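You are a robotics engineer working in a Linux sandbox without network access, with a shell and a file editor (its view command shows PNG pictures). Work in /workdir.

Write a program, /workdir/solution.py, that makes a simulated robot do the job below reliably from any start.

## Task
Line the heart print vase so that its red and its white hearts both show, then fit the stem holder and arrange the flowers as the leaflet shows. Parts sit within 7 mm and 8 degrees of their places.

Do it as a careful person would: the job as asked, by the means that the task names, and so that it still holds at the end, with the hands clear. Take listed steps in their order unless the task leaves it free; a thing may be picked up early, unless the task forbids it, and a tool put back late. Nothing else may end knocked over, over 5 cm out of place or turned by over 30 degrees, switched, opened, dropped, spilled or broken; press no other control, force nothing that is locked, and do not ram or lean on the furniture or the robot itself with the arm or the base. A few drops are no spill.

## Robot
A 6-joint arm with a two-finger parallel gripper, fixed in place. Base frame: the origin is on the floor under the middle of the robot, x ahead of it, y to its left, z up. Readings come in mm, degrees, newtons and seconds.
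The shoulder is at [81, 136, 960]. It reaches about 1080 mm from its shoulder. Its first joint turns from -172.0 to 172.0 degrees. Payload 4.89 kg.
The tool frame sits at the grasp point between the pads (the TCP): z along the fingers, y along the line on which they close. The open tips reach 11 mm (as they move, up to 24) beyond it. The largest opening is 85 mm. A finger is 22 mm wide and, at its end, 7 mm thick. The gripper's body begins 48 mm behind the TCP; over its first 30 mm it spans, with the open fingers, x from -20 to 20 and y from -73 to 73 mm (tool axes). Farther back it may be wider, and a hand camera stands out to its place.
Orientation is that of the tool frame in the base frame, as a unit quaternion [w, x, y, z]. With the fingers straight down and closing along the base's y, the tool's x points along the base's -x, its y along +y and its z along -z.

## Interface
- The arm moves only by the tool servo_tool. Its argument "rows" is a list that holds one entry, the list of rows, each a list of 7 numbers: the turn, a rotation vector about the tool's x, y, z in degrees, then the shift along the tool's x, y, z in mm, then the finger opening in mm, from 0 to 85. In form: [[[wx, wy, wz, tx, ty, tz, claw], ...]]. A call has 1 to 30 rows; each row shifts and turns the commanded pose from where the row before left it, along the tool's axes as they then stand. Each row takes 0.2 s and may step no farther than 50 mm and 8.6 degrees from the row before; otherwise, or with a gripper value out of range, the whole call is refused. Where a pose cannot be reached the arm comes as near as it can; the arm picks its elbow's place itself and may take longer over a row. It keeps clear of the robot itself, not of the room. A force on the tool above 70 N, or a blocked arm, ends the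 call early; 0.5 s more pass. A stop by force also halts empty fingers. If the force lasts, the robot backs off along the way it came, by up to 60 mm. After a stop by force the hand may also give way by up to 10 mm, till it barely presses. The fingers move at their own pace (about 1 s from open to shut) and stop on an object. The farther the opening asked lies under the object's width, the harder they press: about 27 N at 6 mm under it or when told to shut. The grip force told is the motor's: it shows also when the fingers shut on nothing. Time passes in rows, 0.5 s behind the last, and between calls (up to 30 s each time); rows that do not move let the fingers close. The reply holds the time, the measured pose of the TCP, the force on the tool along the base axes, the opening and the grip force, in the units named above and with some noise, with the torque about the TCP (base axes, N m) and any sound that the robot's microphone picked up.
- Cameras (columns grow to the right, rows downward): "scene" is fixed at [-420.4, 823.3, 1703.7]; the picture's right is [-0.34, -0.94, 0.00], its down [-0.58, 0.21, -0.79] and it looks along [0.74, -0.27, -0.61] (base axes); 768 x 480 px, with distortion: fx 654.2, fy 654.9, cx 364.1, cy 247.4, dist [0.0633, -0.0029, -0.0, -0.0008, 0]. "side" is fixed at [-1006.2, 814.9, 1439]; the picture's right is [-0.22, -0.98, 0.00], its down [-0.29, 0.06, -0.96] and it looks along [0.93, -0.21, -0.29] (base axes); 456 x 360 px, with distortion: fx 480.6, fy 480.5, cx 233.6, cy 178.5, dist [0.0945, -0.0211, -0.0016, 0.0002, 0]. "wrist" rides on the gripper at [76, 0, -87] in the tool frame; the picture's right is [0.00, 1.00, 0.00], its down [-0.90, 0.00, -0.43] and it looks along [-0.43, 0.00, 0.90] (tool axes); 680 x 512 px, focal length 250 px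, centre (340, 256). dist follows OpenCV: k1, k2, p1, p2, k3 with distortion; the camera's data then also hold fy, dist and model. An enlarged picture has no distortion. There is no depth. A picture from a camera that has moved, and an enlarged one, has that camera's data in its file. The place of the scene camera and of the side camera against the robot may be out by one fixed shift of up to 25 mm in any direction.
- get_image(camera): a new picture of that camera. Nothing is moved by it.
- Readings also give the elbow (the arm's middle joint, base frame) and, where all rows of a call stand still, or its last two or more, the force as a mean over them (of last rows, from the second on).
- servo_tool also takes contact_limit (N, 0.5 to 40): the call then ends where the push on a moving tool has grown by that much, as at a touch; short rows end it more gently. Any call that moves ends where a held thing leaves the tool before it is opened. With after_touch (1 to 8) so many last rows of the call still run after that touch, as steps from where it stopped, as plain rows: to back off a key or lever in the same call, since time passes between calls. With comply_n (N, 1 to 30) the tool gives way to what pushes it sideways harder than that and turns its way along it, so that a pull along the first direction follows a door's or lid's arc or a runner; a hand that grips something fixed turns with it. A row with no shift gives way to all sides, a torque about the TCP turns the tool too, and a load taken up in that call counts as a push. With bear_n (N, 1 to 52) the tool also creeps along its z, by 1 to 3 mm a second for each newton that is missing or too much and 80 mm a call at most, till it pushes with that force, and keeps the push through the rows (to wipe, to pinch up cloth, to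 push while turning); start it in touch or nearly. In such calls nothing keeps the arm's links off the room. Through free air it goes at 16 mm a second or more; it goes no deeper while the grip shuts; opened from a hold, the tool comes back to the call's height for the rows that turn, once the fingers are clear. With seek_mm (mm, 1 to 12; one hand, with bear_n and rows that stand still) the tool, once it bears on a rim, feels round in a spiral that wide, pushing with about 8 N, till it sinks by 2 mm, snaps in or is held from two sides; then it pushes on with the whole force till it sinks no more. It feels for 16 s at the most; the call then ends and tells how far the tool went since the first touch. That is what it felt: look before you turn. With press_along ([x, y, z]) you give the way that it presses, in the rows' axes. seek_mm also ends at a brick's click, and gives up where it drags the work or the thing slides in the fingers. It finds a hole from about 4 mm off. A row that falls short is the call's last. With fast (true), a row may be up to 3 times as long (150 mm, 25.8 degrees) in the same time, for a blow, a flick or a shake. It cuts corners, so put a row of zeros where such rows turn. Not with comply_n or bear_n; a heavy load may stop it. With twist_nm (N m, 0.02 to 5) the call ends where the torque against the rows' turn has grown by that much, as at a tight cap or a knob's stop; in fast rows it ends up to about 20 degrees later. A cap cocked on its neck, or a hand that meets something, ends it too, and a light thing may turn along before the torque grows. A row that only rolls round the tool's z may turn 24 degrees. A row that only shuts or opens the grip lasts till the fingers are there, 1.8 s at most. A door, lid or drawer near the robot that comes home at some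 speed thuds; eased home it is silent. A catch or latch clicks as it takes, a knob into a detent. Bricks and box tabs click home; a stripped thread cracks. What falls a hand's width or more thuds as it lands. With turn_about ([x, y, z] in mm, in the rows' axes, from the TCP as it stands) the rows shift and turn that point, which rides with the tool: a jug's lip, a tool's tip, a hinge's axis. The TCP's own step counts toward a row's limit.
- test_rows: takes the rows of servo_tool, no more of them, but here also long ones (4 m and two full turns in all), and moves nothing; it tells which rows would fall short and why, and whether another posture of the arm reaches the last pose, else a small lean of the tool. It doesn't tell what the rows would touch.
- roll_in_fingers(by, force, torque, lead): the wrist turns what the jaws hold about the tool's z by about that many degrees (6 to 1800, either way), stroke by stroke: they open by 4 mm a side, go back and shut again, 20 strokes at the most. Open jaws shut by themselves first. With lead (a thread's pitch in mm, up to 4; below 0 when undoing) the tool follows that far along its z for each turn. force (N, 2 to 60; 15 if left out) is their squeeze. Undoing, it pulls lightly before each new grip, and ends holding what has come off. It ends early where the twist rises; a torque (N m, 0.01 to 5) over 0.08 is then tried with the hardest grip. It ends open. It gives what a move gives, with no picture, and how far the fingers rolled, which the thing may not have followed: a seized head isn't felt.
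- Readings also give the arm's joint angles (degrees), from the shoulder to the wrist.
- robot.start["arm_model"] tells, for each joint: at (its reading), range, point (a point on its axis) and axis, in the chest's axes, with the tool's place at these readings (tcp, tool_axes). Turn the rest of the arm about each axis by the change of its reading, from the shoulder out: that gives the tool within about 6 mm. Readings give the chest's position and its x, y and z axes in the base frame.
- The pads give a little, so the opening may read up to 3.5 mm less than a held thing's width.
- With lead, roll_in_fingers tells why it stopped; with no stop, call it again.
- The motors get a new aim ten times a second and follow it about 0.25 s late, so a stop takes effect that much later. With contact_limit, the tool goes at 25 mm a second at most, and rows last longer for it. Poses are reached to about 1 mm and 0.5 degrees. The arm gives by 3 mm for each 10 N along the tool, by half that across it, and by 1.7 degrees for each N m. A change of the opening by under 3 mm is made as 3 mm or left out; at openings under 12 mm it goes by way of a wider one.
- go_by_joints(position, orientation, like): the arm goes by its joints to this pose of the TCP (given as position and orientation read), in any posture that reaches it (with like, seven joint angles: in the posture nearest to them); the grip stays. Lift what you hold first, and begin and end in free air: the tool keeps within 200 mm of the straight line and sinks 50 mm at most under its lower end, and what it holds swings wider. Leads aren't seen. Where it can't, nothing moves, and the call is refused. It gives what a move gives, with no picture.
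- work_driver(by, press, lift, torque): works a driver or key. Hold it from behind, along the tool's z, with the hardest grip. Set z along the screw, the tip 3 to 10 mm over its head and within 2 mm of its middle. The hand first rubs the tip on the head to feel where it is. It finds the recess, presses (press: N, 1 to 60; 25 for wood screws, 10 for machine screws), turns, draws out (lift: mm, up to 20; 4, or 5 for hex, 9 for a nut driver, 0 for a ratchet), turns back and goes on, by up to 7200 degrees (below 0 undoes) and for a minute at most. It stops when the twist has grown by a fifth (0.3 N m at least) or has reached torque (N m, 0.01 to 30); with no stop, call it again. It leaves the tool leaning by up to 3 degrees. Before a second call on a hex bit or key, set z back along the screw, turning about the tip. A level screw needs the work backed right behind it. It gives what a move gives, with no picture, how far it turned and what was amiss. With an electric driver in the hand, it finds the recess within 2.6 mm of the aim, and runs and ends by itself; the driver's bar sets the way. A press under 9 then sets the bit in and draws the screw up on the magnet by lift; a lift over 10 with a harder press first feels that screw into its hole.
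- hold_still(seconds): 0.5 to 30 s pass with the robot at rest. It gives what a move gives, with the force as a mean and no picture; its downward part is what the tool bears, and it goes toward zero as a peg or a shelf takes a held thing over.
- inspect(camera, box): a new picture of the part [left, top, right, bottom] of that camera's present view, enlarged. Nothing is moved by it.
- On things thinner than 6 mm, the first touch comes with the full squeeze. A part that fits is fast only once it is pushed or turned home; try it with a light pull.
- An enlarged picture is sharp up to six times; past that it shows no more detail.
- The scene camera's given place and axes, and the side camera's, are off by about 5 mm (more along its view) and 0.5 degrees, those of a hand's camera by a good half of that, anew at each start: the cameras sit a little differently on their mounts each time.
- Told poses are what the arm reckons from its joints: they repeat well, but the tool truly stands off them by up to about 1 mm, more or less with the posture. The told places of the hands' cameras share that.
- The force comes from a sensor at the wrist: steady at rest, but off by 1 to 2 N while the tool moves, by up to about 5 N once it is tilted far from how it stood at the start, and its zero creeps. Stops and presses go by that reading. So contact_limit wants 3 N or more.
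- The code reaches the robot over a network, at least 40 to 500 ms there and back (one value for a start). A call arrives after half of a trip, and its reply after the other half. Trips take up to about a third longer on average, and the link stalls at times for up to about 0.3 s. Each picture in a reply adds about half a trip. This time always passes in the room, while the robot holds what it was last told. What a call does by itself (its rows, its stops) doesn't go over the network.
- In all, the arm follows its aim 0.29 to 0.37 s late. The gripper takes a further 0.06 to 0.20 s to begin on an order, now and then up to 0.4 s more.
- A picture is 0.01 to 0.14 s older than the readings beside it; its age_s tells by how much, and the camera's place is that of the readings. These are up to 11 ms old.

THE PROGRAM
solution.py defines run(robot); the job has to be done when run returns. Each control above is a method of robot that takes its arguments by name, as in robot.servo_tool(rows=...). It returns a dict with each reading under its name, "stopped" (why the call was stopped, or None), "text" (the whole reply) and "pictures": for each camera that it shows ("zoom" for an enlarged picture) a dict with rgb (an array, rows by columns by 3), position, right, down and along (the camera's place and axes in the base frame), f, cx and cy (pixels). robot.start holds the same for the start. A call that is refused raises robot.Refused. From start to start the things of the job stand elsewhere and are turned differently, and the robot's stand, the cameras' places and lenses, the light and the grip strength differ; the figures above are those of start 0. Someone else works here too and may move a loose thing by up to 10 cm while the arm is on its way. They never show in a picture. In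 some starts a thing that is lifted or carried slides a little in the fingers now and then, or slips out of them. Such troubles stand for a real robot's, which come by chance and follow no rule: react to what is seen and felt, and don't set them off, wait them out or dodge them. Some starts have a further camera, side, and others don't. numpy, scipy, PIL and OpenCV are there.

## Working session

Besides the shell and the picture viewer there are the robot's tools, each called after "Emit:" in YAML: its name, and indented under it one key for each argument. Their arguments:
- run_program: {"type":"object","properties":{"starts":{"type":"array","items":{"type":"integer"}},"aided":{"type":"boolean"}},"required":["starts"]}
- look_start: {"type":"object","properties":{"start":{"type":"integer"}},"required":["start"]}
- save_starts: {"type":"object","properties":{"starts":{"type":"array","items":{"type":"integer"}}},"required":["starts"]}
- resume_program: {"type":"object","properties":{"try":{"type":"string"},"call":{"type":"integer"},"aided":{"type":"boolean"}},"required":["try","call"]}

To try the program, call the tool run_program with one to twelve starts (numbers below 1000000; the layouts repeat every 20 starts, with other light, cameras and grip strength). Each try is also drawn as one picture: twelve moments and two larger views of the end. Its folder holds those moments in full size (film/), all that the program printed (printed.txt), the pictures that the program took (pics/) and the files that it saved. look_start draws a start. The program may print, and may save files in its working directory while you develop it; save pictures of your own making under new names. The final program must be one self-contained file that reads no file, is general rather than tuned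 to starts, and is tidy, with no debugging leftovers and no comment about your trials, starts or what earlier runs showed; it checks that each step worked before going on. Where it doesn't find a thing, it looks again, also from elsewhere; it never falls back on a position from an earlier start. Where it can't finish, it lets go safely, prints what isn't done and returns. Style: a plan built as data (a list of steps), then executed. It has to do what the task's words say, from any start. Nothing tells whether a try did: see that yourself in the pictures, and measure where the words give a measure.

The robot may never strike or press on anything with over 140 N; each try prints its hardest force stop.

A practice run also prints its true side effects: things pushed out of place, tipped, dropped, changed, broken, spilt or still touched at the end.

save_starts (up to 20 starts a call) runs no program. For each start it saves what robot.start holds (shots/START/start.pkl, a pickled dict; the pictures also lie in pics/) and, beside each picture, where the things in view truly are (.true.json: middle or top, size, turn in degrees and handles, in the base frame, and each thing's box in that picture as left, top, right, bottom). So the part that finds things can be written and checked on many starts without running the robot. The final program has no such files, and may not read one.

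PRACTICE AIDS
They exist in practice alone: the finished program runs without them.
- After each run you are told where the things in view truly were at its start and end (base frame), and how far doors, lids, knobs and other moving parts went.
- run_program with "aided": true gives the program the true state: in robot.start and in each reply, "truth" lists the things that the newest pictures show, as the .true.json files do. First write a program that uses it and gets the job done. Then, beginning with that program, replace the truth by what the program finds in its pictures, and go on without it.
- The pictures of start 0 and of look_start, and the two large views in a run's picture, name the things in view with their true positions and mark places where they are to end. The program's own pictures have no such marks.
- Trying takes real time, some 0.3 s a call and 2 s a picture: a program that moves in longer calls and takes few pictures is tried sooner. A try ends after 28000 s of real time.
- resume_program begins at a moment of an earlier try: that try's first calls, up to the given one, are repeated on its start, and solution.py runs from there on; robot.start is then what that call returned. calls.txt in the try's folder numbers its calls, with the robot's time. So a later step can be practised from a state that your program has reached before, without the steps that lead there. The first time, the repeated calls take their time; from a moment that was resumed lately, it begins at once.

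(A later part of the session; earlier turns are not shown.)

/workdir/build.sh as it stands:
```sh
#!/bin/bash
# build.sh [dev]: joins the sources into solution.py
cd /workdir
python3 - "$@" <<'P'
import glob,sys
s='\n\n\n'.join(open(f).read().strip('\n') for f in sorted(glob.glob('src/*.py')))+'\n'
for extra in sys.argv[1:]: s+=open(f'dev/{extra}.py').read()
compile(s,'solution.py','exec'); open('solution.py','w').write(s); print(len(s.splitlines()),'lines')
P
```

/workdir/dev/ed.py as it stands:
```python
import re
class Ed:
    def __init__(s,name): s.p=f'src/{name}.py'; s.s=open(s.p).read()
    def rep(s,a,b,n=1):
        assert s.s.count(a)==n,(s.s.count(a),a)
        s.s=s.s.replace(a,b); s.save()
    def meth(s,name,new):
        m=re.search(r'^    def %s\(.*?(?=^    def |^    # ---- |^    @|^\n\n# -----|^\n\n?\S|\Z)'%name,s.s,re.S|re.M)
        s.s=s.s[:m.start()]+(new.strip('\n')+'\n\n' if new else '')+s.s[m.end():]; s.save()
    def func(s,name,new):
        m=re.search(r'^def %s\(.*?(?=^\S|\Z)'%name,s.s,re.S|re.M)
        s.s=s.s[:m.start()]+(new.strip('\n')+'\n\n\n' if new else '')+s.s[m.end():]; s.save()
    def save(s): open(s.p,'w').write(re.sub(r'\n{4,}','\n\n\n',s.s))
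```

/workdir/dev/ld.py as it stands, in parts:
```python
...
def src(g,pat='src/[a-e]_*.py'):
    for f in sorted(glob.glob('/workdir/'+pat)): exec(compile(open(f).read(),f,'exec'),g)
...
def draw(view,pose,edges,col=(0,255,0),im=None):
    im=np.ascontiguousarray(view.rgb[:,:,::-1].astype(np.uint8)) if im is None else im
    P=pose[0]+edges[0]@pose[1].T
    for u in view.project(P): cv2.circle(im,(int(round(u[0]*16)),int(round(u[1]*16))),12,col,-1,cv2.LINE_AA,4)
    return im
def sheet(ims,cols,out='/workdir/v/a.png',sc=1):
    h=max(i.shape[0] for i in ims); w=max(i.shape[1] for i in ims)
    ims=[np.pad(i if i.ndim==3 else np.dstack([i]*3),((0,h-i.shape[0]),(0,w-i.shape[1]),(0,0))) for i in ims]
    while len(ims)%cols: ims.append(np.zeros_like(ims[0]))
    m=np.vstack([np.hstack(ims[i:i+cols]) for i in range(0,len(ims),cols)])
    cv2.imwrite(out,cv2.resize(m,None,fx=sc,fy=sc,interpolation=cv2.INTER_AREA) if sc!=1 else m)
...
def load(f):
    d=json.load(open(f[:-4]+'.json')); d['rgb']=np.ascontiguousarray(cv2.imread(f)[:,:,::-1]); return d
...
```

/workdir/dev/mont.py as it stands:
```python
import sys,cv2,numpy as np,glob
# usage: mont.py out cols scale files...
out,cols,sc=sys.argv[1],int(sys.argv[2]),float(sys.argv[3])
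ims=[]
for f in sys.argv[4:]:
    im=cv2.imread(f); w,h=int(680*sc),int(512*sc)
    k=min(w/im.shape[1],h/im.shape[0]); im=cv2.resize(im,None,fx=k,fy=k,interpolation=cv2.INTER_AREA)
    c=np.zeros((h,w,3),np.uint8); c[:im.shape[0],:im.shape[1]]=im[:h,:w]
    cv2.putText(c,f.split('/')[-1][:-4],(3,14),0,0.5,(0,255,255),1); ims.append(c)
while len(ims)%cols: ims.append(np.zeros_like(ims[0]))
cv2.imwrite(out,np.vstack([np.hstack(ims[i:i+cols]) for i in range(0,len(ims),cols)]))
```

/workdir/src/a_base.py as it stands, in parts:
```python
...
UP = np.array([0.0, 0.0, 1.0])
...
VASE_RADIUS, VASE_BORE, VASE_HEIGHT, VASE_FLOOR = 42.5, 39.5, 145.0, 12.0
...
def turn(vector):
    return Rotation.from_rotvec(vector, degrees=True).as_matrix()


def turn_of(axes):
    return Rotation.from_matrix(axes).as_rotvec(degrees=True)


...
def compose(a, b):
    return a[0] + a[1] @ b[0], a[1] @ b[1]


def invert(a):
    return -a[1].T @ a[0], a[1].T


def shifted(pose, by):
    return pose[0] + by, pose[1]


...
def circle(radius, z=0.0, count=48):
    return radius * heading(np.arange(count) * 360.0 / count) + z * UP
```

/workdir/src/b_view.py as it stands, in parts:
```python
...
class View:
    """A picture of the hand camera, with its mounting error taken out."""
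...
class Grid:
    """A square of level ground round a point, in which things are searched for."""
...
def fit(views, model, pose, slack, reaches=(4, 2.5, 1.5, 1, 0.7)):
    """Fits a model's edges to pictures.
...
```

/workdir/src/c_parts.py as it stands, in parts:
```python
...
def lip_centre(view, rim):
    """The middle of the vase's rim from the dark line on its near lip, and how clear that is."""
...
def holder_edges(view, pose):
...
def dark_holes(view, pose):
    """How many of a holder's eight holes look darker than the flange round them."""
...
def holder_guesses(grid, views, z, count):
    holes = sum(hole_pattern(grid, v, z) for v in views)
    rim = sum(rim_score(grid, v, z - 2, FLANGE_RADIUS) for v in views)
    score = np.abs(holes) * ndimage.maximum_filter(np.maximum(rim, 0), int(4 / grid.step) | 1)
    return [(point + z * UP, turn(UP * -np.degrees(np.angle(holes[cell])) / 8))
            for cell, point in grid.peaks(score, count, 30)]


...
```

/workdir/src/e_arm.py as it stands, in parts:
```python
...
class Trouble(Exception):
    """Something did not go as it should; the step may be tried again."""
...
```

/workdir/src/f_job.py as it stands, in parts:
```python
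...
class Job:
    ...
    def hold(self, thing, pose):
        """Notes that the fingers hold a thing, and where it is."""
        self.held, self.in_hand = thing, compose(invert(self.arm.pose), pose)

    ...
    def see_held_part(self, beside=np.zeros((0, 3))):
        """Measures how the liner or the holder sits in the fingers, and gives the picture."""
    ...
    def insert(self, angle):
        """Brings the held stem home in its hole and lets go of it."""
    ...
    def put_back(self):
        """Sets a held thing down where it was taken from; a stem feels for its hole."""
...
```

View /workdir/runs/059_start161/film.png

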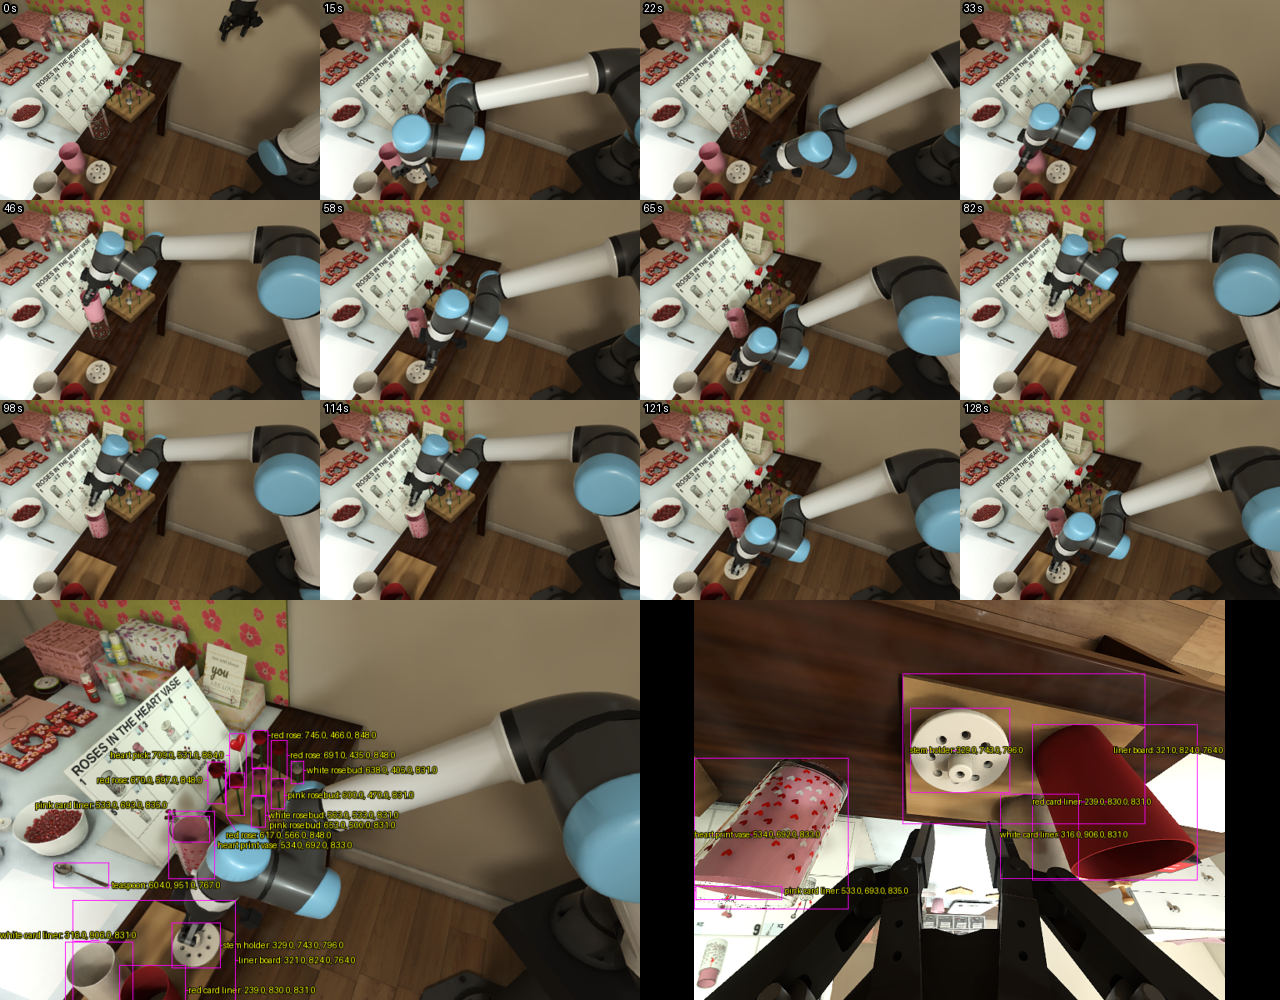

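```bash
cd /workdir && mkdir -p keep161 && cp runs/059_start161/pics/0[5-8]*zoom* keep161/ && mv keep161 dev/ && python3 dev/mont.py v/a.png 2 1.0 runs/059_start161/pics/{058,063,068,088}_zoom.png
```

```text
(no output)
```

View /workdir/v/a.png

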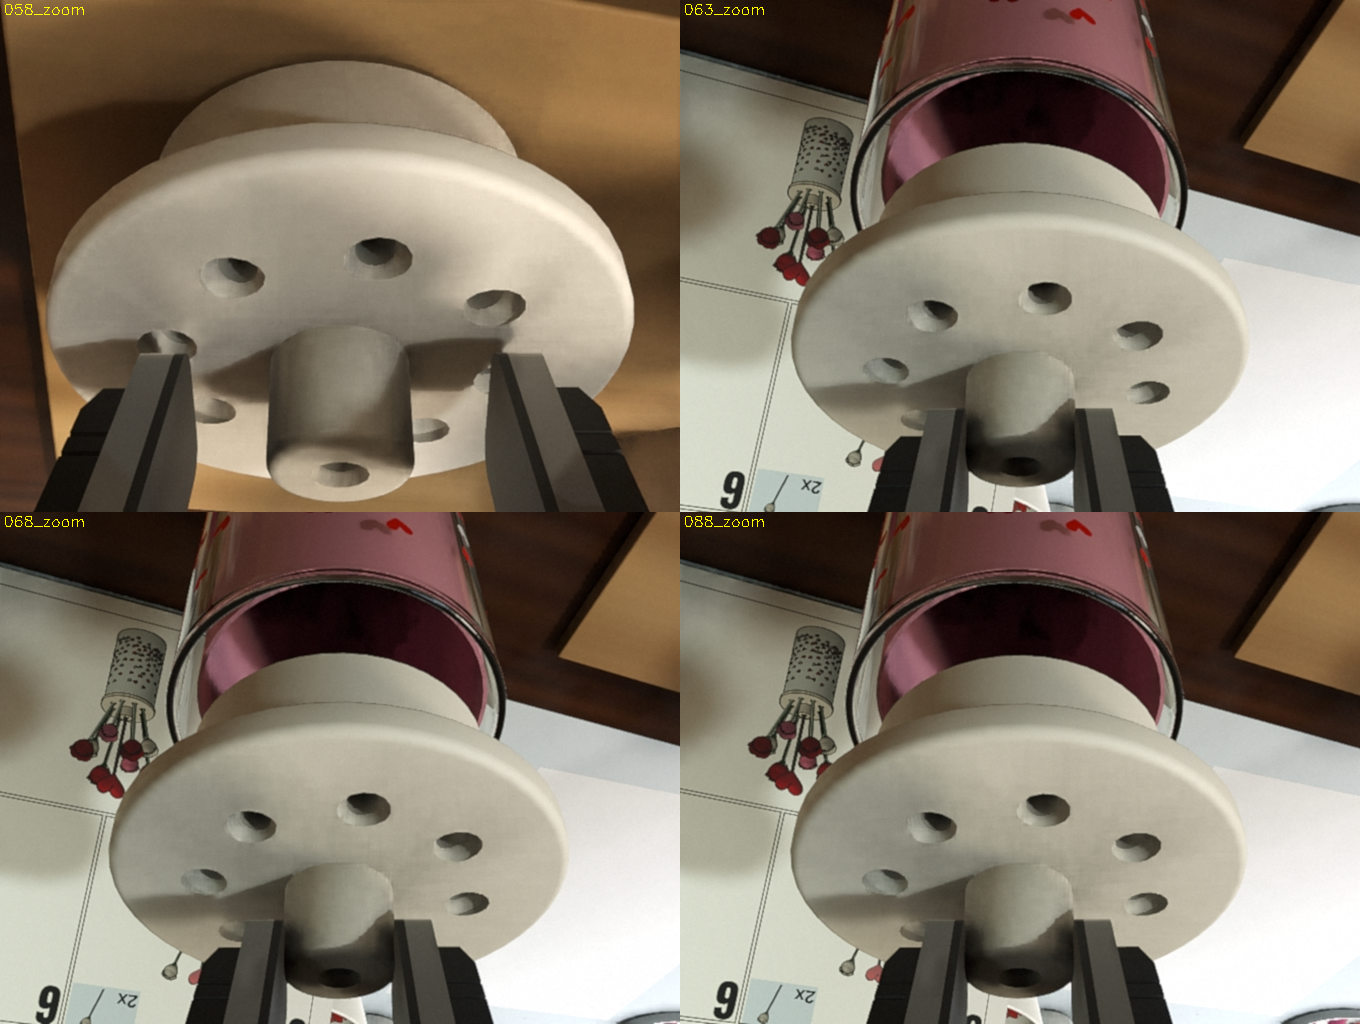

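```bash
cd /workdir && printf '\nPLAN=PLAN[:3]\n' > dev/x_three.py && ./build.sh dbg x_three
```

```text
1906 lines
```

Emit:
run_program:
  starts: [161]

```text
start 161: the program ran to its end; ended at 112 s after 81 calls; force stops 0; side effects: none; picture: runs/060_start161/film.png
truly, at the start (base frame, mm): heart print vase middle [534.0, 692.0, 833.0], turned 30.0 degrees; pink card liner middle [403.0, 818.0, 831.0], turned -45.0 degrees; stem holder middle [329.0, 743.0, 796.0], turned -45.0 degrees; heart pick middle [709.0, 531.0, 864.0], turned -60.0 degrees; red rose middle [670.0, 597.0, 848.0], turned -60.0 degrees; white rosebud middle [563.0, 533.0, 831.0], turned -60.0 degrees; red rose middle [745.0, 466.0, 848.0], turned -60.0 degrees; pink rosebud middle [600.0, 470.0, 831.0], turned -60.0 degrees; red rose middle [617.0, 566.0, 848.0], turned -60.0 degrees; white rosebud middle [638.0, 405.0, 831.0], turned -60.0 degrees; red rose middle [691.0, 435.0, 848.0], turned -60.0 degrees; pink rosebud middle [653.0, 500.0, 831.0], turned -60.0 degrees
truly, at the end (base frame, mm): heart print vase middle [534.0, 692.0, 833.0], turned 30.0 degrees; pink card liner middle [534.0, 692.0, 836.0], turned -47.0 degrees; stem holder middle [534.0, 691.0, 903.0], turned -38.0 degrees; heart pick middle [709.0, 531.0, 864.0], turned -60.0 degrees; red rose middle [670.0, 597.0, 848.0], turned -60.0 degrees; white rosebud middle [563.0, 533.0, 831.0], turned -60.0 degrees; red rose middle [745.0, 466.0, 848.0], turned -60.0 degrees; pink rosebud middle [600.0, 470.0, 831.0], turned -60.0 degrees; red rose middle [617.0, 566.0, 848.0], turned -60.0 degrees; white rosebud middle [638.0, 405.0, 831.0], turned -60.0 degrees; red rose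 middle [691.0, 435.0, 848.0], turned -60.0 degrees; pink rosebud middle [653.0, 500.0, 831.0], turned -60.0 degrees; leaflet middle [770.0, 700.0, 893.0], turned -45.0 degrees; stem block middle [654.0, 500.0, 780.0], turned -60.0 degrees; liner board middle [321.0, 824.0, 764.0], turned -45.0 degrees; red card liner middle [239.0, 830.0, 831.0], turned -45.0 degrees
Trying to fit the stem holder: it slipped out of the fingers.
All done.
```

```bash
cd /workdir && ./build.sh && grep "calibrate" runs/060_start161/log.txt; sed -n '/=== step 2/,$p' runs/060_start161/log.txt | grep "> fit\|!!!\|inspect" | cut -c1-130 | head -50; grep -n "def look" -A32 src/e_arm.py; grep -n "def eye_pose" -A6 src/e_arm.py; sed -n '/^class Arm/,/def send/p' src/e_arm.py; cat dev/keep161/058_zoom.json
```

```text
1821 lines
       > calibrate mount [-0.3 -1.  -1.4] [-0. -0. -0.] holder [329.2 743.  804.1] err 0.10 (0.6s)
 42        look<view<find                     inspect [273, 171, 414, 277]
       > fit holder_edges [329.7 743.2 804. ] d[0.5 0.2 0. ] turn[-0.   0.1  0. ] q=0.95 
       > fit holder_edges [329.7 743.2 804. ] d[ 0.7 -0.4  0. ] turn[-0.   0.2 -0. ] q=0.95 
       > fit holder_edges [329.6 743.5 796.1] d[0.4 0.6 0.1] turn[ 0.  -0.   0.5] q=0.20 
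       > fit holder_edges [330.9 747.8 798.4] d[-0.5 -1.4  2.4] turn[0.2 0.  0.3] q=0.51 
       > fit holder_edges [327.9 741.8 911. ] d[-1.3 -1.1 -0. ] turn[-0.   0.   0.6] q=0.12 
       > fit holder_edges [316.9 729.4 911.1] d[-0.9  1.9  0.1] turn[-0.   0.   1.5] q=0.10 
       > fit holder_edges [329.2 743.  917. ] d[0. 0. 0.] turn[0. 0. 0.] q=0.00 
       > fit holder_edges [315.8 727.2 917. ] d[-0.4 -0.4 -0. ] turn[ 0. -0.  1.] q=0.18 
 44        look<check<pick                    inspect [262, 148, 423, 269]
       > fit holder_edges [330.  743.3 803.4] d[ 0.3  0.1 -0.6] turn[0. 0. 0.] q=0.96 
       > fit holder_edges [330.  743.3 803.4] d[ 1.3  1.1 -0.6] turn[-0.   0.1  0.6] q=0.96 
 47        look<check<pick                    inspect [244, 185, 438, 332]
       > fit holder_edges [330.3 743.4 803.4] d[ 0.3  0.1 -0.6] turn[ 0.1 -0.1 -0. ] q=0.83 
       > fit holder_edges [330.3 743.4 803.4] d[ 0.5  1.2 -0.6] turn[0.  0.  2.6] q=0.83 
!!! Slipped('it slipped out of the fingers')
 55        look<view<find                     inspect [274, 171, 415, 277]
       > fit holder_edges [329.5 743.2 803.9] d[-0.7 -0.3 -0.1] turn[-0.1  0.1  0.3] q=0.97 
       > fit holder_edges [329.5 743.2 803.9] d[ 0.2 -0.1 -0.1] turn[-0.   0.1 -0. ] q=0.97 
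       > fit holder_edges [331.3 744.3 795.5] d[ 1.   0.9 -0.5] turn[-0.  -0.  -0.1] q=0.26 
       > fit holder_edges [330.9 747.  799.2] d[-0.8 -1.8  3.2] turn[ 0.3 -0.1  0.2] q=0.62 
       > fit holder_edges [329.4 743.2 911. ] d[-0.9 -0.3  0. ] turn[-0.  -0.   0.9] q=0.12 
       > fit holder_edges [284.6 731.9 911.3] d[-0.6 -0.1  0.3] turn[-0.  -0.   0.8] q=0.27 
       > fit holder_edges [330.3 743.4 917. ] d[0. 0. 0.] turn[0. 0. 0.] q=0.00 
       > fit holder_edges [314.8 729.  917. ] d[-0.9  0.2  0. ] turn[ 0.  0. -1.] q=0.18 
 57        look<check<pick                    inspect [261, 150, 421, 271]
       > fit holder_edges [330.1 743.6 803.8] d[ 0.6  0.4 -0.2] turn[ 0.  -0.   0.1] q=0.97 
       > fit holder_edges [330.1 743.6 803.7] d[ 0.8 -0.1 -0.3] turn[ 0.   0.1 -0. ] q=0.98 
 60        look<check<pick                    inspect [245, 182, 440, 329]
       > fit holder_edges [330.2 743.6 803.3] d[ 0.1 -0.1 -0.7] turn[ 0. -0. -0.] q=0.82 
       > fit holder_edges [330.2 743.6 803.3] d[ 1.   0.9 -0.7] turn[0.1 0.  2.7] q=0.83 
 68        look<see_held_part<over_vase       inspect [219, 136, 464, 320]
       > fit holder_edges [536.  693.4 966.3] d[ 0.2  0.4 -0.5] turn[-0.  -0.  -0.1] q=0.80 
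       > fit holder_edges [536.  693.4 966.3] d[ 0.2  0.3 -0.5] turn[-0.1 -0.  -0.1] q=0.77 
       > fit holder_edges [536.  693.4 966.3] d[ 0.   0.1 -0. ] turn[ 0.1 -0.   0. ] q=0.80 
       > fit holder_edges [536.  693.4 966.3] d[ 0.2  0.3 -0.5] turn[-4.5  2.3 -0.2] q=0.78 
       > fit holder_edges [536.  693.4 966.3] d[ 0.   0.1 -0. ] turn[ 0.  -0.   0.1] q=0.80 
       > fit holder_edges [535.8 692.7 966.4] d[ 0.1 -0.4 -0.4] turn[ 3.5 -1.7 -0.3] q=0.64 
       > fit holder_edges [536.  693.4 966.3] d[ 0.2  0.7 -0.1] turn[ 0.9 -0.7  0.2] q=0.80 
       > fit holder_edges [536.  693.4 966.3] d[ 0.2  0.3 -0.5] turn[-9.8  5.  -0.2] q=0.77 
       > fit holder_edges [536.  693.4 966.3] d[ 0.   0.1 -0. ] turn[-0.   0.   0.1] q=0.80 
       > fit holder_edges [535.9 693.3 966.3] d[ 0.2  0.2 -0.5] turn[ 9.5 -4.9 -0.1] q=0.76 
       > fit holder_edges [536.  693.4 966.3] d[0.1 0.2 0. ] turn[ 0.3 -0.2  0. ] q=0.79 
 72        look<see_held_part<nest            inspect [240, 179, 442, 331]
       > fit holder_edges [534.6 691.6 922. ] d[ 0.2 -0.3  0.5] turn[ 0.1 -0.   0.1] q=0.77 
       > fit holder_edges [534.7 691.7 922. ] d[ 0.3 -0.2  0.5] turn[ 0.3 -0.3 -0. ] q=0.73 
       > fit holder_edges [534.6 691.6 922. ] d[-0.1 -0.1  0. ] turn[-0.2  0.2  0.1] q=0.75 
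       > fit holder_edges [534.6 691.6 922. ] d[ 0.2 -0.3  0.6] turn[-4.2  2.2  0. ] q=0.72 
       > fit holder_edges [534.6 691.6 922. ] d[-0. -0. -0.] turn[-0.1  0.1  0. ] q=0.76 
       > fit holder_edges [534.6 691.5 922. ] d[ 0.1 -0.4  0.6] turn[ 4.4 -2.2  0. ] q=0.72 
195:    def look(self, points):
196-        """An enlarged picture of the part of the hand camera's view that holds the points."""
197-        self.lens.eye, self.lens.axes = self.eye_pose(self.pose)
198-        whole = np.array(self.lens.rgb.shape[1::-1])
199-        pixels = np.clip(self.lens.project(points), 0, whole)
200-        low, high = pixels.min(0), pixels.max(0)
201-        size = whole * np.clip(((high - low) / whole).max(), 1 / 6, 1)
202-        corner = np.clip((low + high - size) / 2, 0, whole - size)
203-        box = [int(round(edge)) for edge in (*corner, *(corner + size))]
204-        picture = self.robot.inspect(camera="wrist", box=box)["pictures"]["zoom"]
205-        return View(picture, self.mount)
206-
207-    def viewpoint(self, target, azimuth, tilt, distance, aside):
208-        """The tool's pose from which the camera has the target well clear of the fingers."""
209-        axes = leaning(azimuth, tilt)
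210-        sight = unit(axes @ self.camera[1] @ [aside, -0.12, 1])
211-        return target - distance * sight - axes @ self.camera[0], axes
212-
213-    def route(self, goal, obstacles, held):
214-        """Poses to pass on a short, clear way to the goal, found by growing ways from both ends."""
215-        def leeway(way):
216-            return np.minimum(room(*way, self.opening, obstacles, held),
217-                              lowest(*way, self.opening, held) - TABLE - BLOCK_HEIGHT)
218-
219-        def clear(a, b):
220-            way = between(a, b, np.linspace(0, 1, int(apart(a, b) / 9) + 2))
221-            needed = np.min([gap - 1 + 0.2 * np.linalg.norm(way[0] - end, axis=1)
222-                             for end, gap in zip(ends[0], gaps)], 0, initial=margin)
223-            return (self.spare_reach(*way).min() >= least_reach
224-                    and all((leeway((way[0][k::-step], way[1][k::-step])) >= needed[k::-step]).all()
225-                            for k, step in ((-1, 5), (-1, 1))))
226-
227-        def wander(pose, other):
192:    def eye_pose(self, tool):
193-        return compose(compose(tool, self.camera), self.mount)
194-
195-    def look(self, points):
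196-        """An enlarged picture of the part of the hand camera's view that holds the points."""
197-        self.lens.eye, self.lens.axes = self.eye_pose(self.pose)
198-        whole = np.array(self.lens.rgb.shape[1::-1])
class Arm:
    """Straight moves, the grip and the hand camera."""

    def __init__(self, robot):
        self.robot = robot
        self.opening = 85.0
        self.mount = np.zeros(3), LEVEL
        self.read(robot.start)
        picture = robot.get_image(camera="wrist")["pictures"]["wrist"]
        self.lens = View(picture, self.mount)
        self.camera = compose(invert(self.pose), self.lens.told)
        model = robot.start["arm_model"]
        point, axis = np.array(model["point"], float), np.array(model["axis"], float)
        self.shoulder = point[0] + robot.start["chest position"]
        self.side_step = (point[6] - point[0]) @ axis[1]
        self.wrist_length = abs((point[6] - point[4]) @ axis[5])
        self.tool_length = abs((model["tcp"] - point[5]) @ axis[6])
        self.length = sum(np.linalg.norm(np.cross(point[b] - point[a], axis[1]))
                          for a, b in ((1, 3), (3, 4)))

    def read(self, reply):
        w, x, y, z = reply["orientation"]
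        self.pose = np.array(reply["position"], float), Rotation.from_quat([x, y, z, w]).as_matrix()
        self.gap, self.squeezing = reply["finger_gap"], reply["finger_force"] > 0.7

    def spare_reach(self, positions, axes):
        """How much farther the arm could stretch at each pose; below zero where it can't go."""
        wrist = positions - self.tool_length * axes[..., 2] - self.shoulder
        out = np.maximum(np.hypot(wrist[..., 0], wrist[..., 1]), self.side_step + 1)
        side = heading(90 + np.degrees(np.arctan2(wrist[..., 1], wrist[..., 0])
                                       - np.arcsin(self.side_step / out)))
        link = unit(np.cross(axes[..., 2], side))
        stretch = np.linalg.norm(wrist - self.side_step * side - self.wrist_length * link, axis=-1)
        singular = np.abs((axes[..., 2] * side).sum(-1)) >= 0.95
        folded = (axes[..., 0] * link).sum(-1) >= 0.97
        return np.where(singular | folded, -100.0, self.length - stretch)

    def send(self, rows, **options):
{"position": [264.9, 646.0, 877.4], "right": [-0.8313, 0.5558, 0.0053], "down": [0.3547, 0.523, 0.775], "along": [0.428, 0.6461, -0.632], "f": 869.4, "cx": 338.3, "cy": 254.3, "age_s": 0.117}
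```

```bash
cd /workdir && cat > /tmp/t60.py <<'P'
import sys; sys.path.insert(0,'/workdir/dev')
from ld import *
src(globals())
mount=(np.array([-0.3,-1,-1.4]),np.eye(3))
V={n:View(load(f'/workdir/dev/keep161/{n:03d}_zoom.png'),mount) for n in (51,53,58,63,68)}
pose=(np.array([329.2,743,804.]),turn(-45*UP))
slack=(3,3,.5,.1,.1,3); ims=[]
for n in (51,53,58):
    v=V[n]; fits=[]
    for g in [(np.append(pose[0][:2],804),pose[1])]+holder_guesses(Grid(pose[0],45,.8),[v],804,1):
        st=np.round(turn_of(pose[1]@g[1].T)[2]/45); g=g[0],g[1]@turn(45*st*UP)
        p,q=fit([v],holder_edges,g,slack,(2,1.2,.8)); fits.append((p,q)); print(n,p[0],turn_of(p[1]),'%.2f'%q,dark_holes(v,p))
    best=max(fits,key=lambda f:f[1])
    for s in (pose,best[0]):
        p,q=fit([v],holder_edges,s,np.full(6,3),(4,3,2,1.2,.8)); print('   tilted',p[0],turn_of(p[1]),'%.2f'%q)
    pose=best[0]
ims.append(draw(V[58],pose,holder_edges(V[58],pose)))
rel=compose(invert((V[58].eye,V[58].axes)),pose)
for n in (63,68):
    v=V[n]; p0=compose((v.eye,v.axes),rel)
    p,q=fit([v],holder_edges,p0,np.ones(6),(1.3,.9,.7)); print(n,p[0]-p0[0],turn_of(p[1]@p0[1].T),q)
    ims.append(draw(v,p0,holder_edges(v,p0)))
    for yaw in (-20,-10,0,10,20):
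        s=fit([v],holder_edges,(p0[0],p0[1]@turn(yaw*UP)),4.5*np.ones(6),(8,6,4,2.5,1.5))[0]
        p,q=fit([v],holder_edges,s,np.ones(6),(1.3,.9,.7)); print('   ',yaw,p[0]-p0[0],turn_of(p[1]@p0[1].T),'%.2f'%q)
sheet(ims[:2],2)
P
python3 /tmp/t60.py
```

```text
51 [329.38 743.01 804.05] [ -0.09   0.13 -44.86] 0.97 8
51 [329.38 743.01 804.05] [ -0.09   0.12 -44.86] 0.97 8
   tilted [329.35 742.92 804.17] [ -0.2    0.31 -44.78] 0.96
   tilted [329.35 742.92 804.17] [ -0.2    0.31 -44.78] 0.96
53 [329.68 743.49 803.16] [ -0.06   0.12 -44.85] 0.95 7
53 [329.68 743.52 803.13] [ -0.02   0.05 -44.88] 0.96 7
   tilted [329.7  743.53 803.12] [ -0.01   0.11 -44.85] 0.96
   tilted [329.7  743.53 803.11] [ -0.01   0.11 -44.86] 0.96
58 [329.69 743.52 803.29] [  0.03   0.04 -44.93] 0.82 5
58 [329.7  743.54 803.27] [  0.04   0.01 -44.98] 0.82 5
   tilted [329.72 743.59 803.24] [  0.09   0.02 -44.98] 0.82
   tilted [329.72 743.6  803.23] [  0.08  -0.   -44.99] 0.82
63 [-0.08 -0.24  0.33] [ 1.   -0.31  0.99] 0.2832369942196532
    -20 [ 0.84 -2.23 -1.54] [ -0.29  -3.23 -22.43] 0.41
    -10 [ 0.52 -1.7   1.34] [ 5.55 -1.08 -8.04] 0.35
    0 [ 0.42 -2.78  0.41] [ 0.87 -5.29 -7.35] 0.38
    10 [-2.45 -4.13  5.23] [ 4.36 -4.11  9.22] 0.39
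    20 [ 0.67 -3.64  0.47] [-2.86 -6.4  17.22] 0.37
68 [ 0.04 -0.12  0.09] [ 1.06 -0.55  0.86] 0.27906976744186046
    -20 [ 0.5  -2.56 -1.42] [ -0.88  -4.39 -25.39] 0.41
    -10 [ 0.67 -1.67  1.55] [ 5.77 -2.85 -9.8 ] 0.39
    0 [ 0.96 -3.5   1.03] [ 0.85 -3.01 -3.74] 0.31
    10 [-2.45 -4.5   5.11] [ 3.77 -3.65  9.61] 0.41
    20 [ 0.16 -3.05 -0.4 ] [-4.12 -6.28 16.42] 0.40
```

View /workdir/v/a.png

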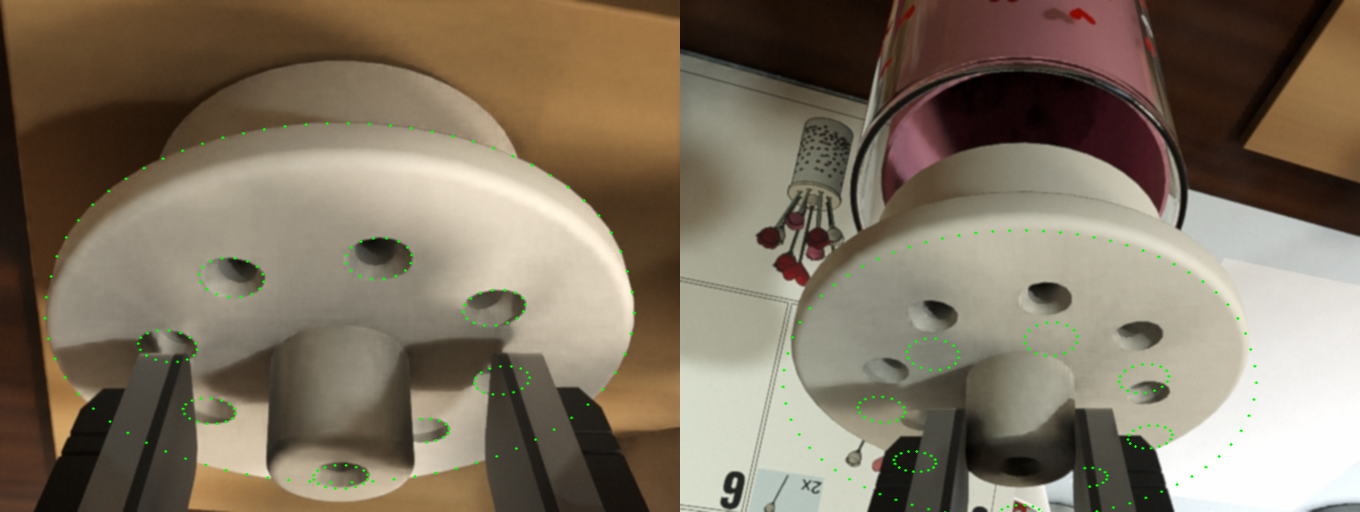

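```bash
cd /workdir && sed -n 1,24p src/d_stems.py; grep -n "^def trace" -A75 src/d_stems.py; sed -n '/def send/,/def eye_pose/p' src/e_arm.py
```

```text
# ---------------------------------------------------------------- flowers and heart pick

@dataclass(frozen=True)
class Kind:
    name: str
    colour: str
    length: float       # from the stem's tip to the top of the head
    neck: float         # from the tip to where the head's colour begins
    collar: float       # the radius there
    head: float         # half the head's width
    squeeze: float      # the opening that holds it
    hold: float = 12.0  # how far below its top it is held
    stem_colour: str = "green"

    @property
    def bare(self):
        return self.length - 58


ROSE = Kind("red rose", "red", 169.0, 137.7, 10.3, 19.0, 24.0)
PINK_BUD = Kind("pink rosebud", "pink", 135.0, 107.5, 8.5, 15.5, 20.0)
WHITE_BUD = Kind("white rosebud", "white", 135.0, 107.5, 8.5, 15.5, 20.0)
HEART = Kind("heart pick", "red", 201.0, 160.5, 4.0, 25.0, 44.0, 15.0, "pale")
BUNCH = [HEART] + 2 * [WHITE_BUD] + 2 * [PINK_BUD] + 4 * [ROSE]
174:def trace(view, stem, kind, end, swing):
175-    """Follows a stem from its neck to where it ends in the picture.
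176-
177-    `end` is how far from the tip it should end, `swing` how far that end may be off.
178-    Gives the end and the neck, both on the plane through the supposed stem that faces
179-    the camera, and the share of the stem that was seen.
180-    """
181-    tip, axis = stem[0], stem[1][:, 2]
182-    side = unit(np.cross(axis, view.eye - tip))
183-    step, last = 0.25, kind.bare if kind.stem_colour == "green" else end + 60
184-    along = np.arange(end - 1.7 * swing - 5, last, step)
185-    across = np.arange(-swing - 12, swing + 12.01, step)
186-    rgb = view.sample(view.project(tip + along[:, None, None] * axis + across[:, None] * side))
187-    strip = likeness(rgb, kind.stem_colour)
188-    if kind.stem_colour == "green":     # light from warm surroundings dulls the green
189-        green = greenness(rgb)
190-        beside = np.percentile(green, 70, axis=1, keepdims=True)
191-        strip = np.maximum(strip, ramp(green, -0.15, -0.03) * ramp(green - beside, 0.1, 0.22))
192-    core = ndimage.uniform_filter1d(strip, 15, axis=1)
193-    ridge = core - 0.5 * (np.roll(core, 16, 1) + np.roll(core, -16, 1))
194-
195-    def columns(at_end, at_head, rows):
196-        share = (along[rows] - end) / (kind.length - kind.hold - end)
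197-        offsets = np.multiply.outer(at_end, 1 - share) + np.multiply.outer(at_head, share)
198-        return np.clip(np.round((offsets - across[0]) / step).astype(int), 0, len(across) - 1)
199-
200-    at_end, at_head = np.meshgrid(np.arange(-swing, swing + 0.1, step), np.arange(-5, 5.1, step))
201-    rows = np.flatnonzero(along > end + 3)[::5]
202-    score = ridge[rows, columns(at_end, at_head, rows)].mean(-1)
203-    best = np.unravel_index(ndimage.gaussian_filter(score, 1).argmax(), score.shape)
204-    at_end, at_head = at_end[best], at_head[best]
205-
206-    rows = np.arange(len(along))
207-    line = columns(at_end, at_head, rows)
208-    middle = ndimage.uniform_filter1d(strip, 7, axis=1)[rows, line]
209-    level = np.percentile(middle[along > end], 75 if kind.stem_colour == "green" else 30)
210-    on = np.minimum(middle, level) * (ridge[rows, line] > 0.05 * level)
211-    gain = on - 0.5 * level
212-    first = np.cumsum(np.where((gain < 0) & (along > end + swing + 4), 0.05 * gain, gain)).argmin()
213-    seen = float(np.mean(on[first:] > max(0.5 * level, 0.2))) * (0 < first < len(along) - 80)
214-    head = tip + (kind.length - kind.hold) * axis + at_head * side
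215-    return tip + along[first] * axis + across[line[first]] * side, head, seen
216-
217-
218-def ray_to_plane(view, point, origin, normal):
219-    ray = point - view.eye
220-    return view.eye + ray * ((origin - view.eye) @ normal) / (ray @ normal)
221-
222-
223-def ray_to_sphere(view, point, centre, radius):
224-    """The far point where the line of sight through `point` meets a sphere."""
225-    ray = unit(point - view.eye)
226-    nearest = view.eye + ray * ((centre - view.eye) @ ray)
227-    return nearest + ray * np.sqrt(max(radius ** 2 - np.sum((nearest - centre) ** 2), 0))
228-
229-
230-def neck_shift(view, tip, axis, kind):
231-    """How much farther up a supposed stem than expected its colour gives way to the head's."""
232-    side, sight = unit(np.cross(axis, view.eye - tip)), unit(view.eye - tip - kind.neck * axis)
233-    hidden = kind.collar * (sight @ axis) / np.linalg.norm(np.cross(sight, axis))
234-    shifts = np.arange(-18, 18, 0.2)
235-    points = tip + (kind.neck - hidden + shifts)[:, None] * axis
236-    across = np.linspace(-1.2, 1.2, 9)[:, None] * side
237-    rgb = view.sample(view.project(points[:, None] + across)).mean(1)
238-    hue = np.clip(np.log((rgb[:, 1] + 4) / (rgb[:, 0] + 4)), -0.7, 0.7)
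239-    return shifts[ndimage.gaussian_filter1d(hue, 4, order=1).argmin()]
    def send(self, rows, **options):
        """Runs rows, and tells whether they ended at a touch."""
        for first in range(0, len(rows), 30):
            batch = [[*map(float, row), float(self.opening)] for row in rows[first:first + 30]]
            reply = self.robot.servo_tool(rows=[batch], **options)
            self.read(reply)
            stopped = reply["stopped"]
            if stopped and "left the tool" in stopped:
                raise Slipped("it slipped out of the fingers")
            if stopped and options:
                return True
            if stopped or any(name.startswith("out of reach") for name in reply):
                raise Trouble(f"the arm did not get there ({stopped or 'out of reach'})")
        return False

    def move(self, *poses, step=40.0, **options):
        rows, at = [], self.pose
        for pose in poses:
            count = int(max(np.linalg.norm(pose[0] - at[0]) / step,
                            np.linalg.norm(turn_of(pose[1] @ at[1].T)) / 7)) + 1
            for after in zip(*between(at, pose, np.arange(1, count + 1) / count)):
                shift, axes = compose(invert(at), after)
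                rows.append([*turn_of(axes), *shift])
                at = after
        return self.send(rows, **options)

    def shift(self, by, **options):
        return self.move(shifted(self.pose, by), **options)

    def feel(self, by, force=3.0, step=4.0):
        """Shifts gently, and tells whether something was touched on the way."""
        return self.shift(by, step=step, contact_limit=force)

    def settle(self, pose, point=(0, 0, 0)):
        """Goes to a pose so that a point of the hand ends as near to its place as can be."""
        for _ in range(2):
            if np.linalg.norm(turn_of(pose[1] @ self.pose[1].T)) > 0.7:
                self.move(pose, step=20)
        for near in (0.6, 0.7, 0.8, 1.0):
            error = placed(pose, point) - placed(self.pose, point)
            if np.linalg.norm(error) < near:
                break
            self.shift(error, step=20)

    def grip(self, opening):
        self.opening = min(opening, 85.0)
        for _ in range(3):
            with contextlib.suppress(Slipped):
                self.send([np.zeros(6)] * 3)
                return

    def eye_pose(self, tool):
```

```bash
cd /workdir && cat >> /tmp/t60.py <<'P'
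print('----')
for n in (63,68):
    v=V[n]; p0=compose((v.eye,v.axes),rel)
    for slide in (3,5,7,9,11,13,15):
        t=time.process_time()
        s=fit([v],holder_edges,shifted(p0,-slide*UP),4.5*np.ones(6),(8,6,4,2.5,1.5))[0]
        p,q=fit([v],holder_edges,s,np.ones(6),(1.3,.9,.7)); print('   ',slide,p[0]-p0[0],turn_of(p[1]@p0[1].T),'%.2f'%q,'%.2fs'%(time.process_time()-t))
P
python3 /tmp/t60.py | sed -n '/----/,$p'
```

```text
----
    3 [ 1.28 -0.27 -3.82] [ 0.12 -1.95 -3.1 ] 0.38 0.06s
    5 [ 2.81  1.4  -8.93] [ 4.8  -0.88 -1.75] 0.45 0.06s
    7 [-0.71 -1.25 -9.19] [-2.5   1.4   1.83] 0.83 0.05s
    9 [-0.71 -1.25 -9.19] [-2.5   1.39  1.83] 0.82 0.05s
    11 [-0.71 -1.25 -9.19] [-2.5   1.39  1.83] 0.82 0.05s
    13 [-0.71 -1.25 -9.19] [-2.5   1.39  1.83] 0.82 0.05s
    15 [-0.71 -1.24 -9.19] [-2.51  1.41  1.85] 0.82 0.06s
    3 [ 1.09  1.43 -5.  ] [ 1.02 -1.92 -2.28] 0.37 0.06s
    5 [ 2.6   1.15 -8.45] [ 4.79 -1.96 -2.16] 0.46 0.06s
    7 [-0.79 -1.18 -9.2 ] [-2.46  1.36  1.91] 0.86 0.06s
    9 [-0.79 -1.18 -9.2 ] [-2.46  1.36  1.91] 0.86 0.05s
    11 [-0.79 -1.18 -9.2 ] [-2.47  1.36  1.9 ] 0.86 0.05s
    13 [-0.79 -1.18 -9.2 ] [-2.47  1.36  1.9 ] 0.86 0.05s
    15 [-0.79 -1.18 -9.2 ] [-2.46  1.36  1.9 ] 0.86 0.05s
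```

```bash
cd /workdir && python3 - <<'P'
import sys; sys.path.insert(0,'dev')
from ed import Ed
e=Ed('f_job')
e.rep("""        for swing in (0, -5, 5, -11, 11):
            start = pose[0], turn(swing * self.arm.pose[1][:, 1]) @ pose[1]
""","""        for slide, swing in itertools.product((0, 7, -7, 13), (0, -5, 5, -11, 11)):
            start = pose[0] - slide * UP, turn(swing * self.arm.pose[1][:, 1]) @ pose[1]
""")
e.rep("""            if quality > 0.8:
                break
        if quality < 0.55:""","""            if quality > (0.7 if slide else 0.8):
                break
        if quality < 0.55:""")
e.rep("""            rim, clearness = lip_centre(self.see_held_part(rim + circle(VASE_RADIUS + 12)), rim)
""","""            try:
                view = self.see_held_part(rim + circle(VASE_RADIUS + 12))
            except Trouble:
                self.put_back()     # to be gripped afresh
                raise
            rim, clearness = lip_centre(view, rim)
""")
P
cat > dev/x_slide.py <<'P'

PLAN=PLAN[:3]
_pick=Job.pick
def _p(self,part,below,*a):
    _pick(self,part,below-9,*a)
    self.hold(part,shifted(part.pose,9*UP))
Job.pick=_p
P
cat > dev/x_blind.py <<'P'

PLAN=PLAN[:3]
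_see=Job.see_held_part; _BL=set()
def _s(self,*a):
    if self.held.name not in _BL:
        _BL.add(self.held.name); raise Trouble('blind once')
    return _see(self,*a)
Job.see_held_part=_s
P
./build.sh dbg x_slide
```

```text
1916 lines
```

Emit:
run_program:
  starts: [161,141,146,152]

```text
start 161: the program ran to its end; ended at 92 s after 67 calls; force stops 0; side effects: none; picture: runs/061_start161/film.png
truly, at the start (base frame, mm): heart print vase middle [534.0, 692.0, 833.0], turned 30.0 degrees; pink card liner middle [403.0, 818.0, 831.0], turned -45.0 degrees; stem holder middle [329.0, 743.0, 796.0], turned -45.0 degrees; heart pick middle [709.0, 531.0, 864.0], turned -60.0 degrees; red rose middle [670.0, 597.0, 848.0], turned -60.0 degrees; white rosebud middle [563.0, 533.0, 831.0], turned -60.0 degrees; red rose middle [745.0, 466.0, 848.0], turned -60.0 degrees; pink rosebud middle [600.0, 470.0, 831.0], turned -60.0 degrees; red rose middle [617.0, 566.0, 848.0], turned -60.0 degrees; white rosebud middle [638.0, 405.0, 831.0], turned -60.0 degrees; red rose middle [691.0, 435.0, 848.0], turned -60.0 degrees; pink rosebud middle [653.0, 500.0, 831.0], turned -60.0 degrees
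truly, at the end (base frame, mm): heart print vase middle [534.0, 692.0, 833.0], turned 30.0 degrees; pink card liner middle [534.0, 693.0, 836.0], turned -48.0 degrees; stem holder middle [534.0, 692.0, 903.0], turned -38.0 degrees; heart pick middle [709.0, 531.0, 864.0], turned -60.0 degrees; red rose middle [670.0, 597.0, 848.0], turned -60.0 degrees; white rosebud middle [563.0, 533.0, 831.0], turned -60.0 degrees; red rose middle [745.0, 466.0, 848.0], turned -60.0 degrees; pink rosebud middle [600.0, 470.0, 831.0], turned -60.0 degrees; red rose middle [617.0, 566.0, 848.0], turned -60.0 degrees; white rosebud middle [638.0, 405.0, 831.0], turned -60.0 degrees; red rose middle [691.0, 435.0, 848.0], turned -60.0 degrees; pink rosebud middle [653.0, 500.0, 831.0], turned -60.0 degrees; leaflet middle [770.0, 700.0, 893.0], turned -45.0 degrees; stem block middle [654.0, 500.0, 780.0], turned -60.0 degrees; liner board middle [321.0, 824.0, 764.0], turned -45.0 degrees; red card liner middle [239.0, 830.0, 831.0], turned -45.0 degrees
All done.

start 141: the program ran to its end; ended at 320 s after 238 calls; force stops 0; side effects: none; picture: runs/061_start141/film.png
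truly, at the start (base frame, mm): heart print vase middle [535.0, 692.0, 833.0], turned 30.0 degrees; pink card liner middle [404.0, 818.0, 831.0], turned -45.0 degrees; stem holder middle [329.0, 743.0, 796.0], turned -45.0 degrees; heart pick middle [709.0, 531.0, 864.0], turned -60.0 degrees; red rose middle [670.0, 597.0, 848.0], turned -60.0 degrees; white rosebud middle [563.0, 532.0, 831.0], turned -60.0 degrees; red rose middle [745.0, 466.0, 848.0], turned -60.0 degrees; pink rosebud middle [601.0, 470.0, 831.0], turned -60.0 degrees; red rose middle [617.0, 566.0, 848.0], turned -60.0 degrees; white rosebud middle [638.0, 405.0, 831.0], turned -60.0 degrees; red rose middle [691.0, 435.0, 848.0], turned -60.0 degrees; pink rosebud middle [653.0, 500.0, 831.0], turned -60.0 degrees
truly, at the end (base frame, mm): heart print vase middle [535.0, 691.0, 833.0], turned 31.0 degrees; pink card liner middle [535.0, 691.0, 836.0], turned -40.0 degrees; stem holder middle [534.0, 692.0, 903.0], turned -38.0 degrees; heart pick middle [709.0, 531.0, 864.0], turned -60.0 degrees; red rose middle [670.0, 597.0, 848.0], turned -60.0 degrees; white rosebud middle [563.0, 532.0, 831.0], turned -60.0 degrees; red rose middle [745.0, 466.0, 848.0], turned -60.0 degrees; pink rosebud middle [601.0, 470.0, 831.0], turned -60.0 degrees; red rose middle [617.0, 566.0, 848.0], turned -60.0 degrees; white rosebud middle [638.0, 405.0, 831.0], turned -60.0 degrees; red rose middle [691.0, 435.0, 848.0], turned -60.0 degrees; pink rosebud middle [653.0, 500.0, 831.0], turned -60.0 degrees; leaflet middle [771.0, 700.0, 893.0], turned -45.0 degrees; stem block middle [654.0, 500.0, 780.0], turned -60.0 degrees; liner board middle [322.0, 824.0, 764.0], turned -45.0 degrees; red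 card liner middle [240.0, 829.0, 831.0], turned -45.0 degrees
Trying to fit the stem holder: the stem holder does not go in.
All done.

start 146: the program ran to its end; ended at 89 s after 64 calls; force stops 0; side effects: none; picture: runs/061_start146/film.png
truly, at the start (base frame, mm): heart print vase middle [537.0, 662.0, 833.0], turned 27.0 degrees; pink card liner middle [401.0, 841.0, 831.0], turned -33.0 degrees; stem holder middle [343.0, 752.0, 796.0], turned -33.0 degrees; heart pick middle [699.0, 535.0, 864.0], turned -44.0 degrees; red rose middle [643.0, 588.0, 847.0], turned -44.0 degrees; white rosebud middle [558.0, 498.0, 831.0], turned -44.0 degrees; red rose middle [751.0, 483.0, 847.0], turned -44.0 degrees; pink rosebud middle [610.0, 447.0, 831.0], turned -44.0 degrees; red rose middle [600.0, 544.0, 848.0], turned -44.0 degrees; white rosebud middle [664.0, 395.0, 831.0], turned -44.0 degrees; red rose middle [707.0, 438.0, 848.0], turned -44.0 degrees; pink rosebud middle [653.0, 490.0, 831.0], turned -44.0 degrees
truly, at the end (base frame, mm): heart print vase middle [537.0, 662.0, 833.0], turned 27.0 degrees; pink card liner middle [537.0, 661.0, 836.0], turned -31.0 degrees; stem holder middle [537.0, 662.0, 903.0], turned -40.0 degrees; heart pick middle [699.0, 535.0, 864.0], turned -44.0 degrees; red rose middle [643.0, 588.0, 847.0], turned -44.0 degrees; white rosebud middle [558.0, 498.0, 831.0], turned -44.0 degrees; red rose middle [751.0, 483.0, 847.0], turned -44.0 degrees; pink rosebud middle [610.0, 447.0, 831.0], turned -44.0 degrees; red rose middle [600.0, 544.0, 848.0], turned -44.0 degrees; white rosebud middle [664.0, 395.0, 831.0], turned -44.0 degrees; red rose middle [707.0, 438.0, 848.0],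 turned -44.0 degrees; pink rosebud middle [653.0, 490.0, 831.0], turned -44.0 degrees; leaflet middle [734.0, 704.0, 893.0], turned -46.0 degrees; stem block middle [654.0, 491.0, 780.0], turned -44.0 degrees; red card liner middle [238.0, 817.0, 831.0], turned -33.0 degrees; liner board middle [319.0, 829.0, 764.0], turned -33.0 degrees
All done.

start 152: the program ran to its end; ended at 95 s after 71 calls; force stops 0; side effects: none; picture: runs/061_start152/film.png
truly, at the start (base frame, mm): heart print vase middle [498.0, 663.0, 833.0], turned 21.0 degrees; pink card liner middle [433.0, 815.0, 831.0], turned -36.0 degrees; stem holder middle [370.0, 729.0, 796.0], turned -36.0 degrees; heart pick middle [700.0, 546.0, 864.0], turned -37.0 degrees; red rose middle [638.0, 592.0, 847.0], turned -37.0 degrees; white rosebud middle [564.0, 492.0, 831.0], turned -37.0 degrees; red rose middle [758.0, 502.0, 847.0], turned -37.0 degrees; pink rosebud middle [623.0, 448.0, 830.0], turned -37.0 degrees; red rose middle [601.0, 543.0, 848.0], turned -37.0 degrees; white rosebud middle [683.0, 403.0, 831.0], turned -37.0 degrees; red rose middle [720.0, 451.0, 848.0], turned -37.0 degrees; pink rosebud middle [660.0, 497.0, 831.0], turned -37.0 degrees
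truly, at the end (base frame, mm): heart print vase middle [498.0, 663.0, 833.0], turned 21.0 degrees; pink card liner middle [500.0, 662.0, 836.0], turned -35.0 degrees; stem holder middle [499.0, 663.0, 903.0], turned -35.0 degrees; heart pick middle [700.0, 546.0, 864.0], turned -37.0 degrees; red rose middle [638.0, 592.0, 847.0], turned -37.0 degrees; white rosebud middle [564.0, 492.0, 831.0], turned -37.0 degrees; red rose middle [758.0, 502.0, 847.0], turned -37.0 degrees; pink rosebud middle [623.0, 448.0, 830.0], turned -37.0 degrees; red rose middle [601.0, 543.0, 848.0], turned -37.0 degrees; white rosebud middle [683.0, 403.0, 831.0], turned -37.0 degrees; red rose middle [720.0, 451.0, 848.0], turned -37.0 degrees; pink rosebud middle [660.0, 497.0, 831.0], turned -37.0 degrees; red card liner middle [269.0, 800.0, 831.0], turned -36.0 degrees; stem block middle [661.0, 497.0, 780.0], turned -37.0 degrees; liner board middle [351.0, 808.0, 764.0], turned -36.0 degrees; white card liner middle [332.0, 888.0, 831.0], turned -36.0 degrees
All done.
```

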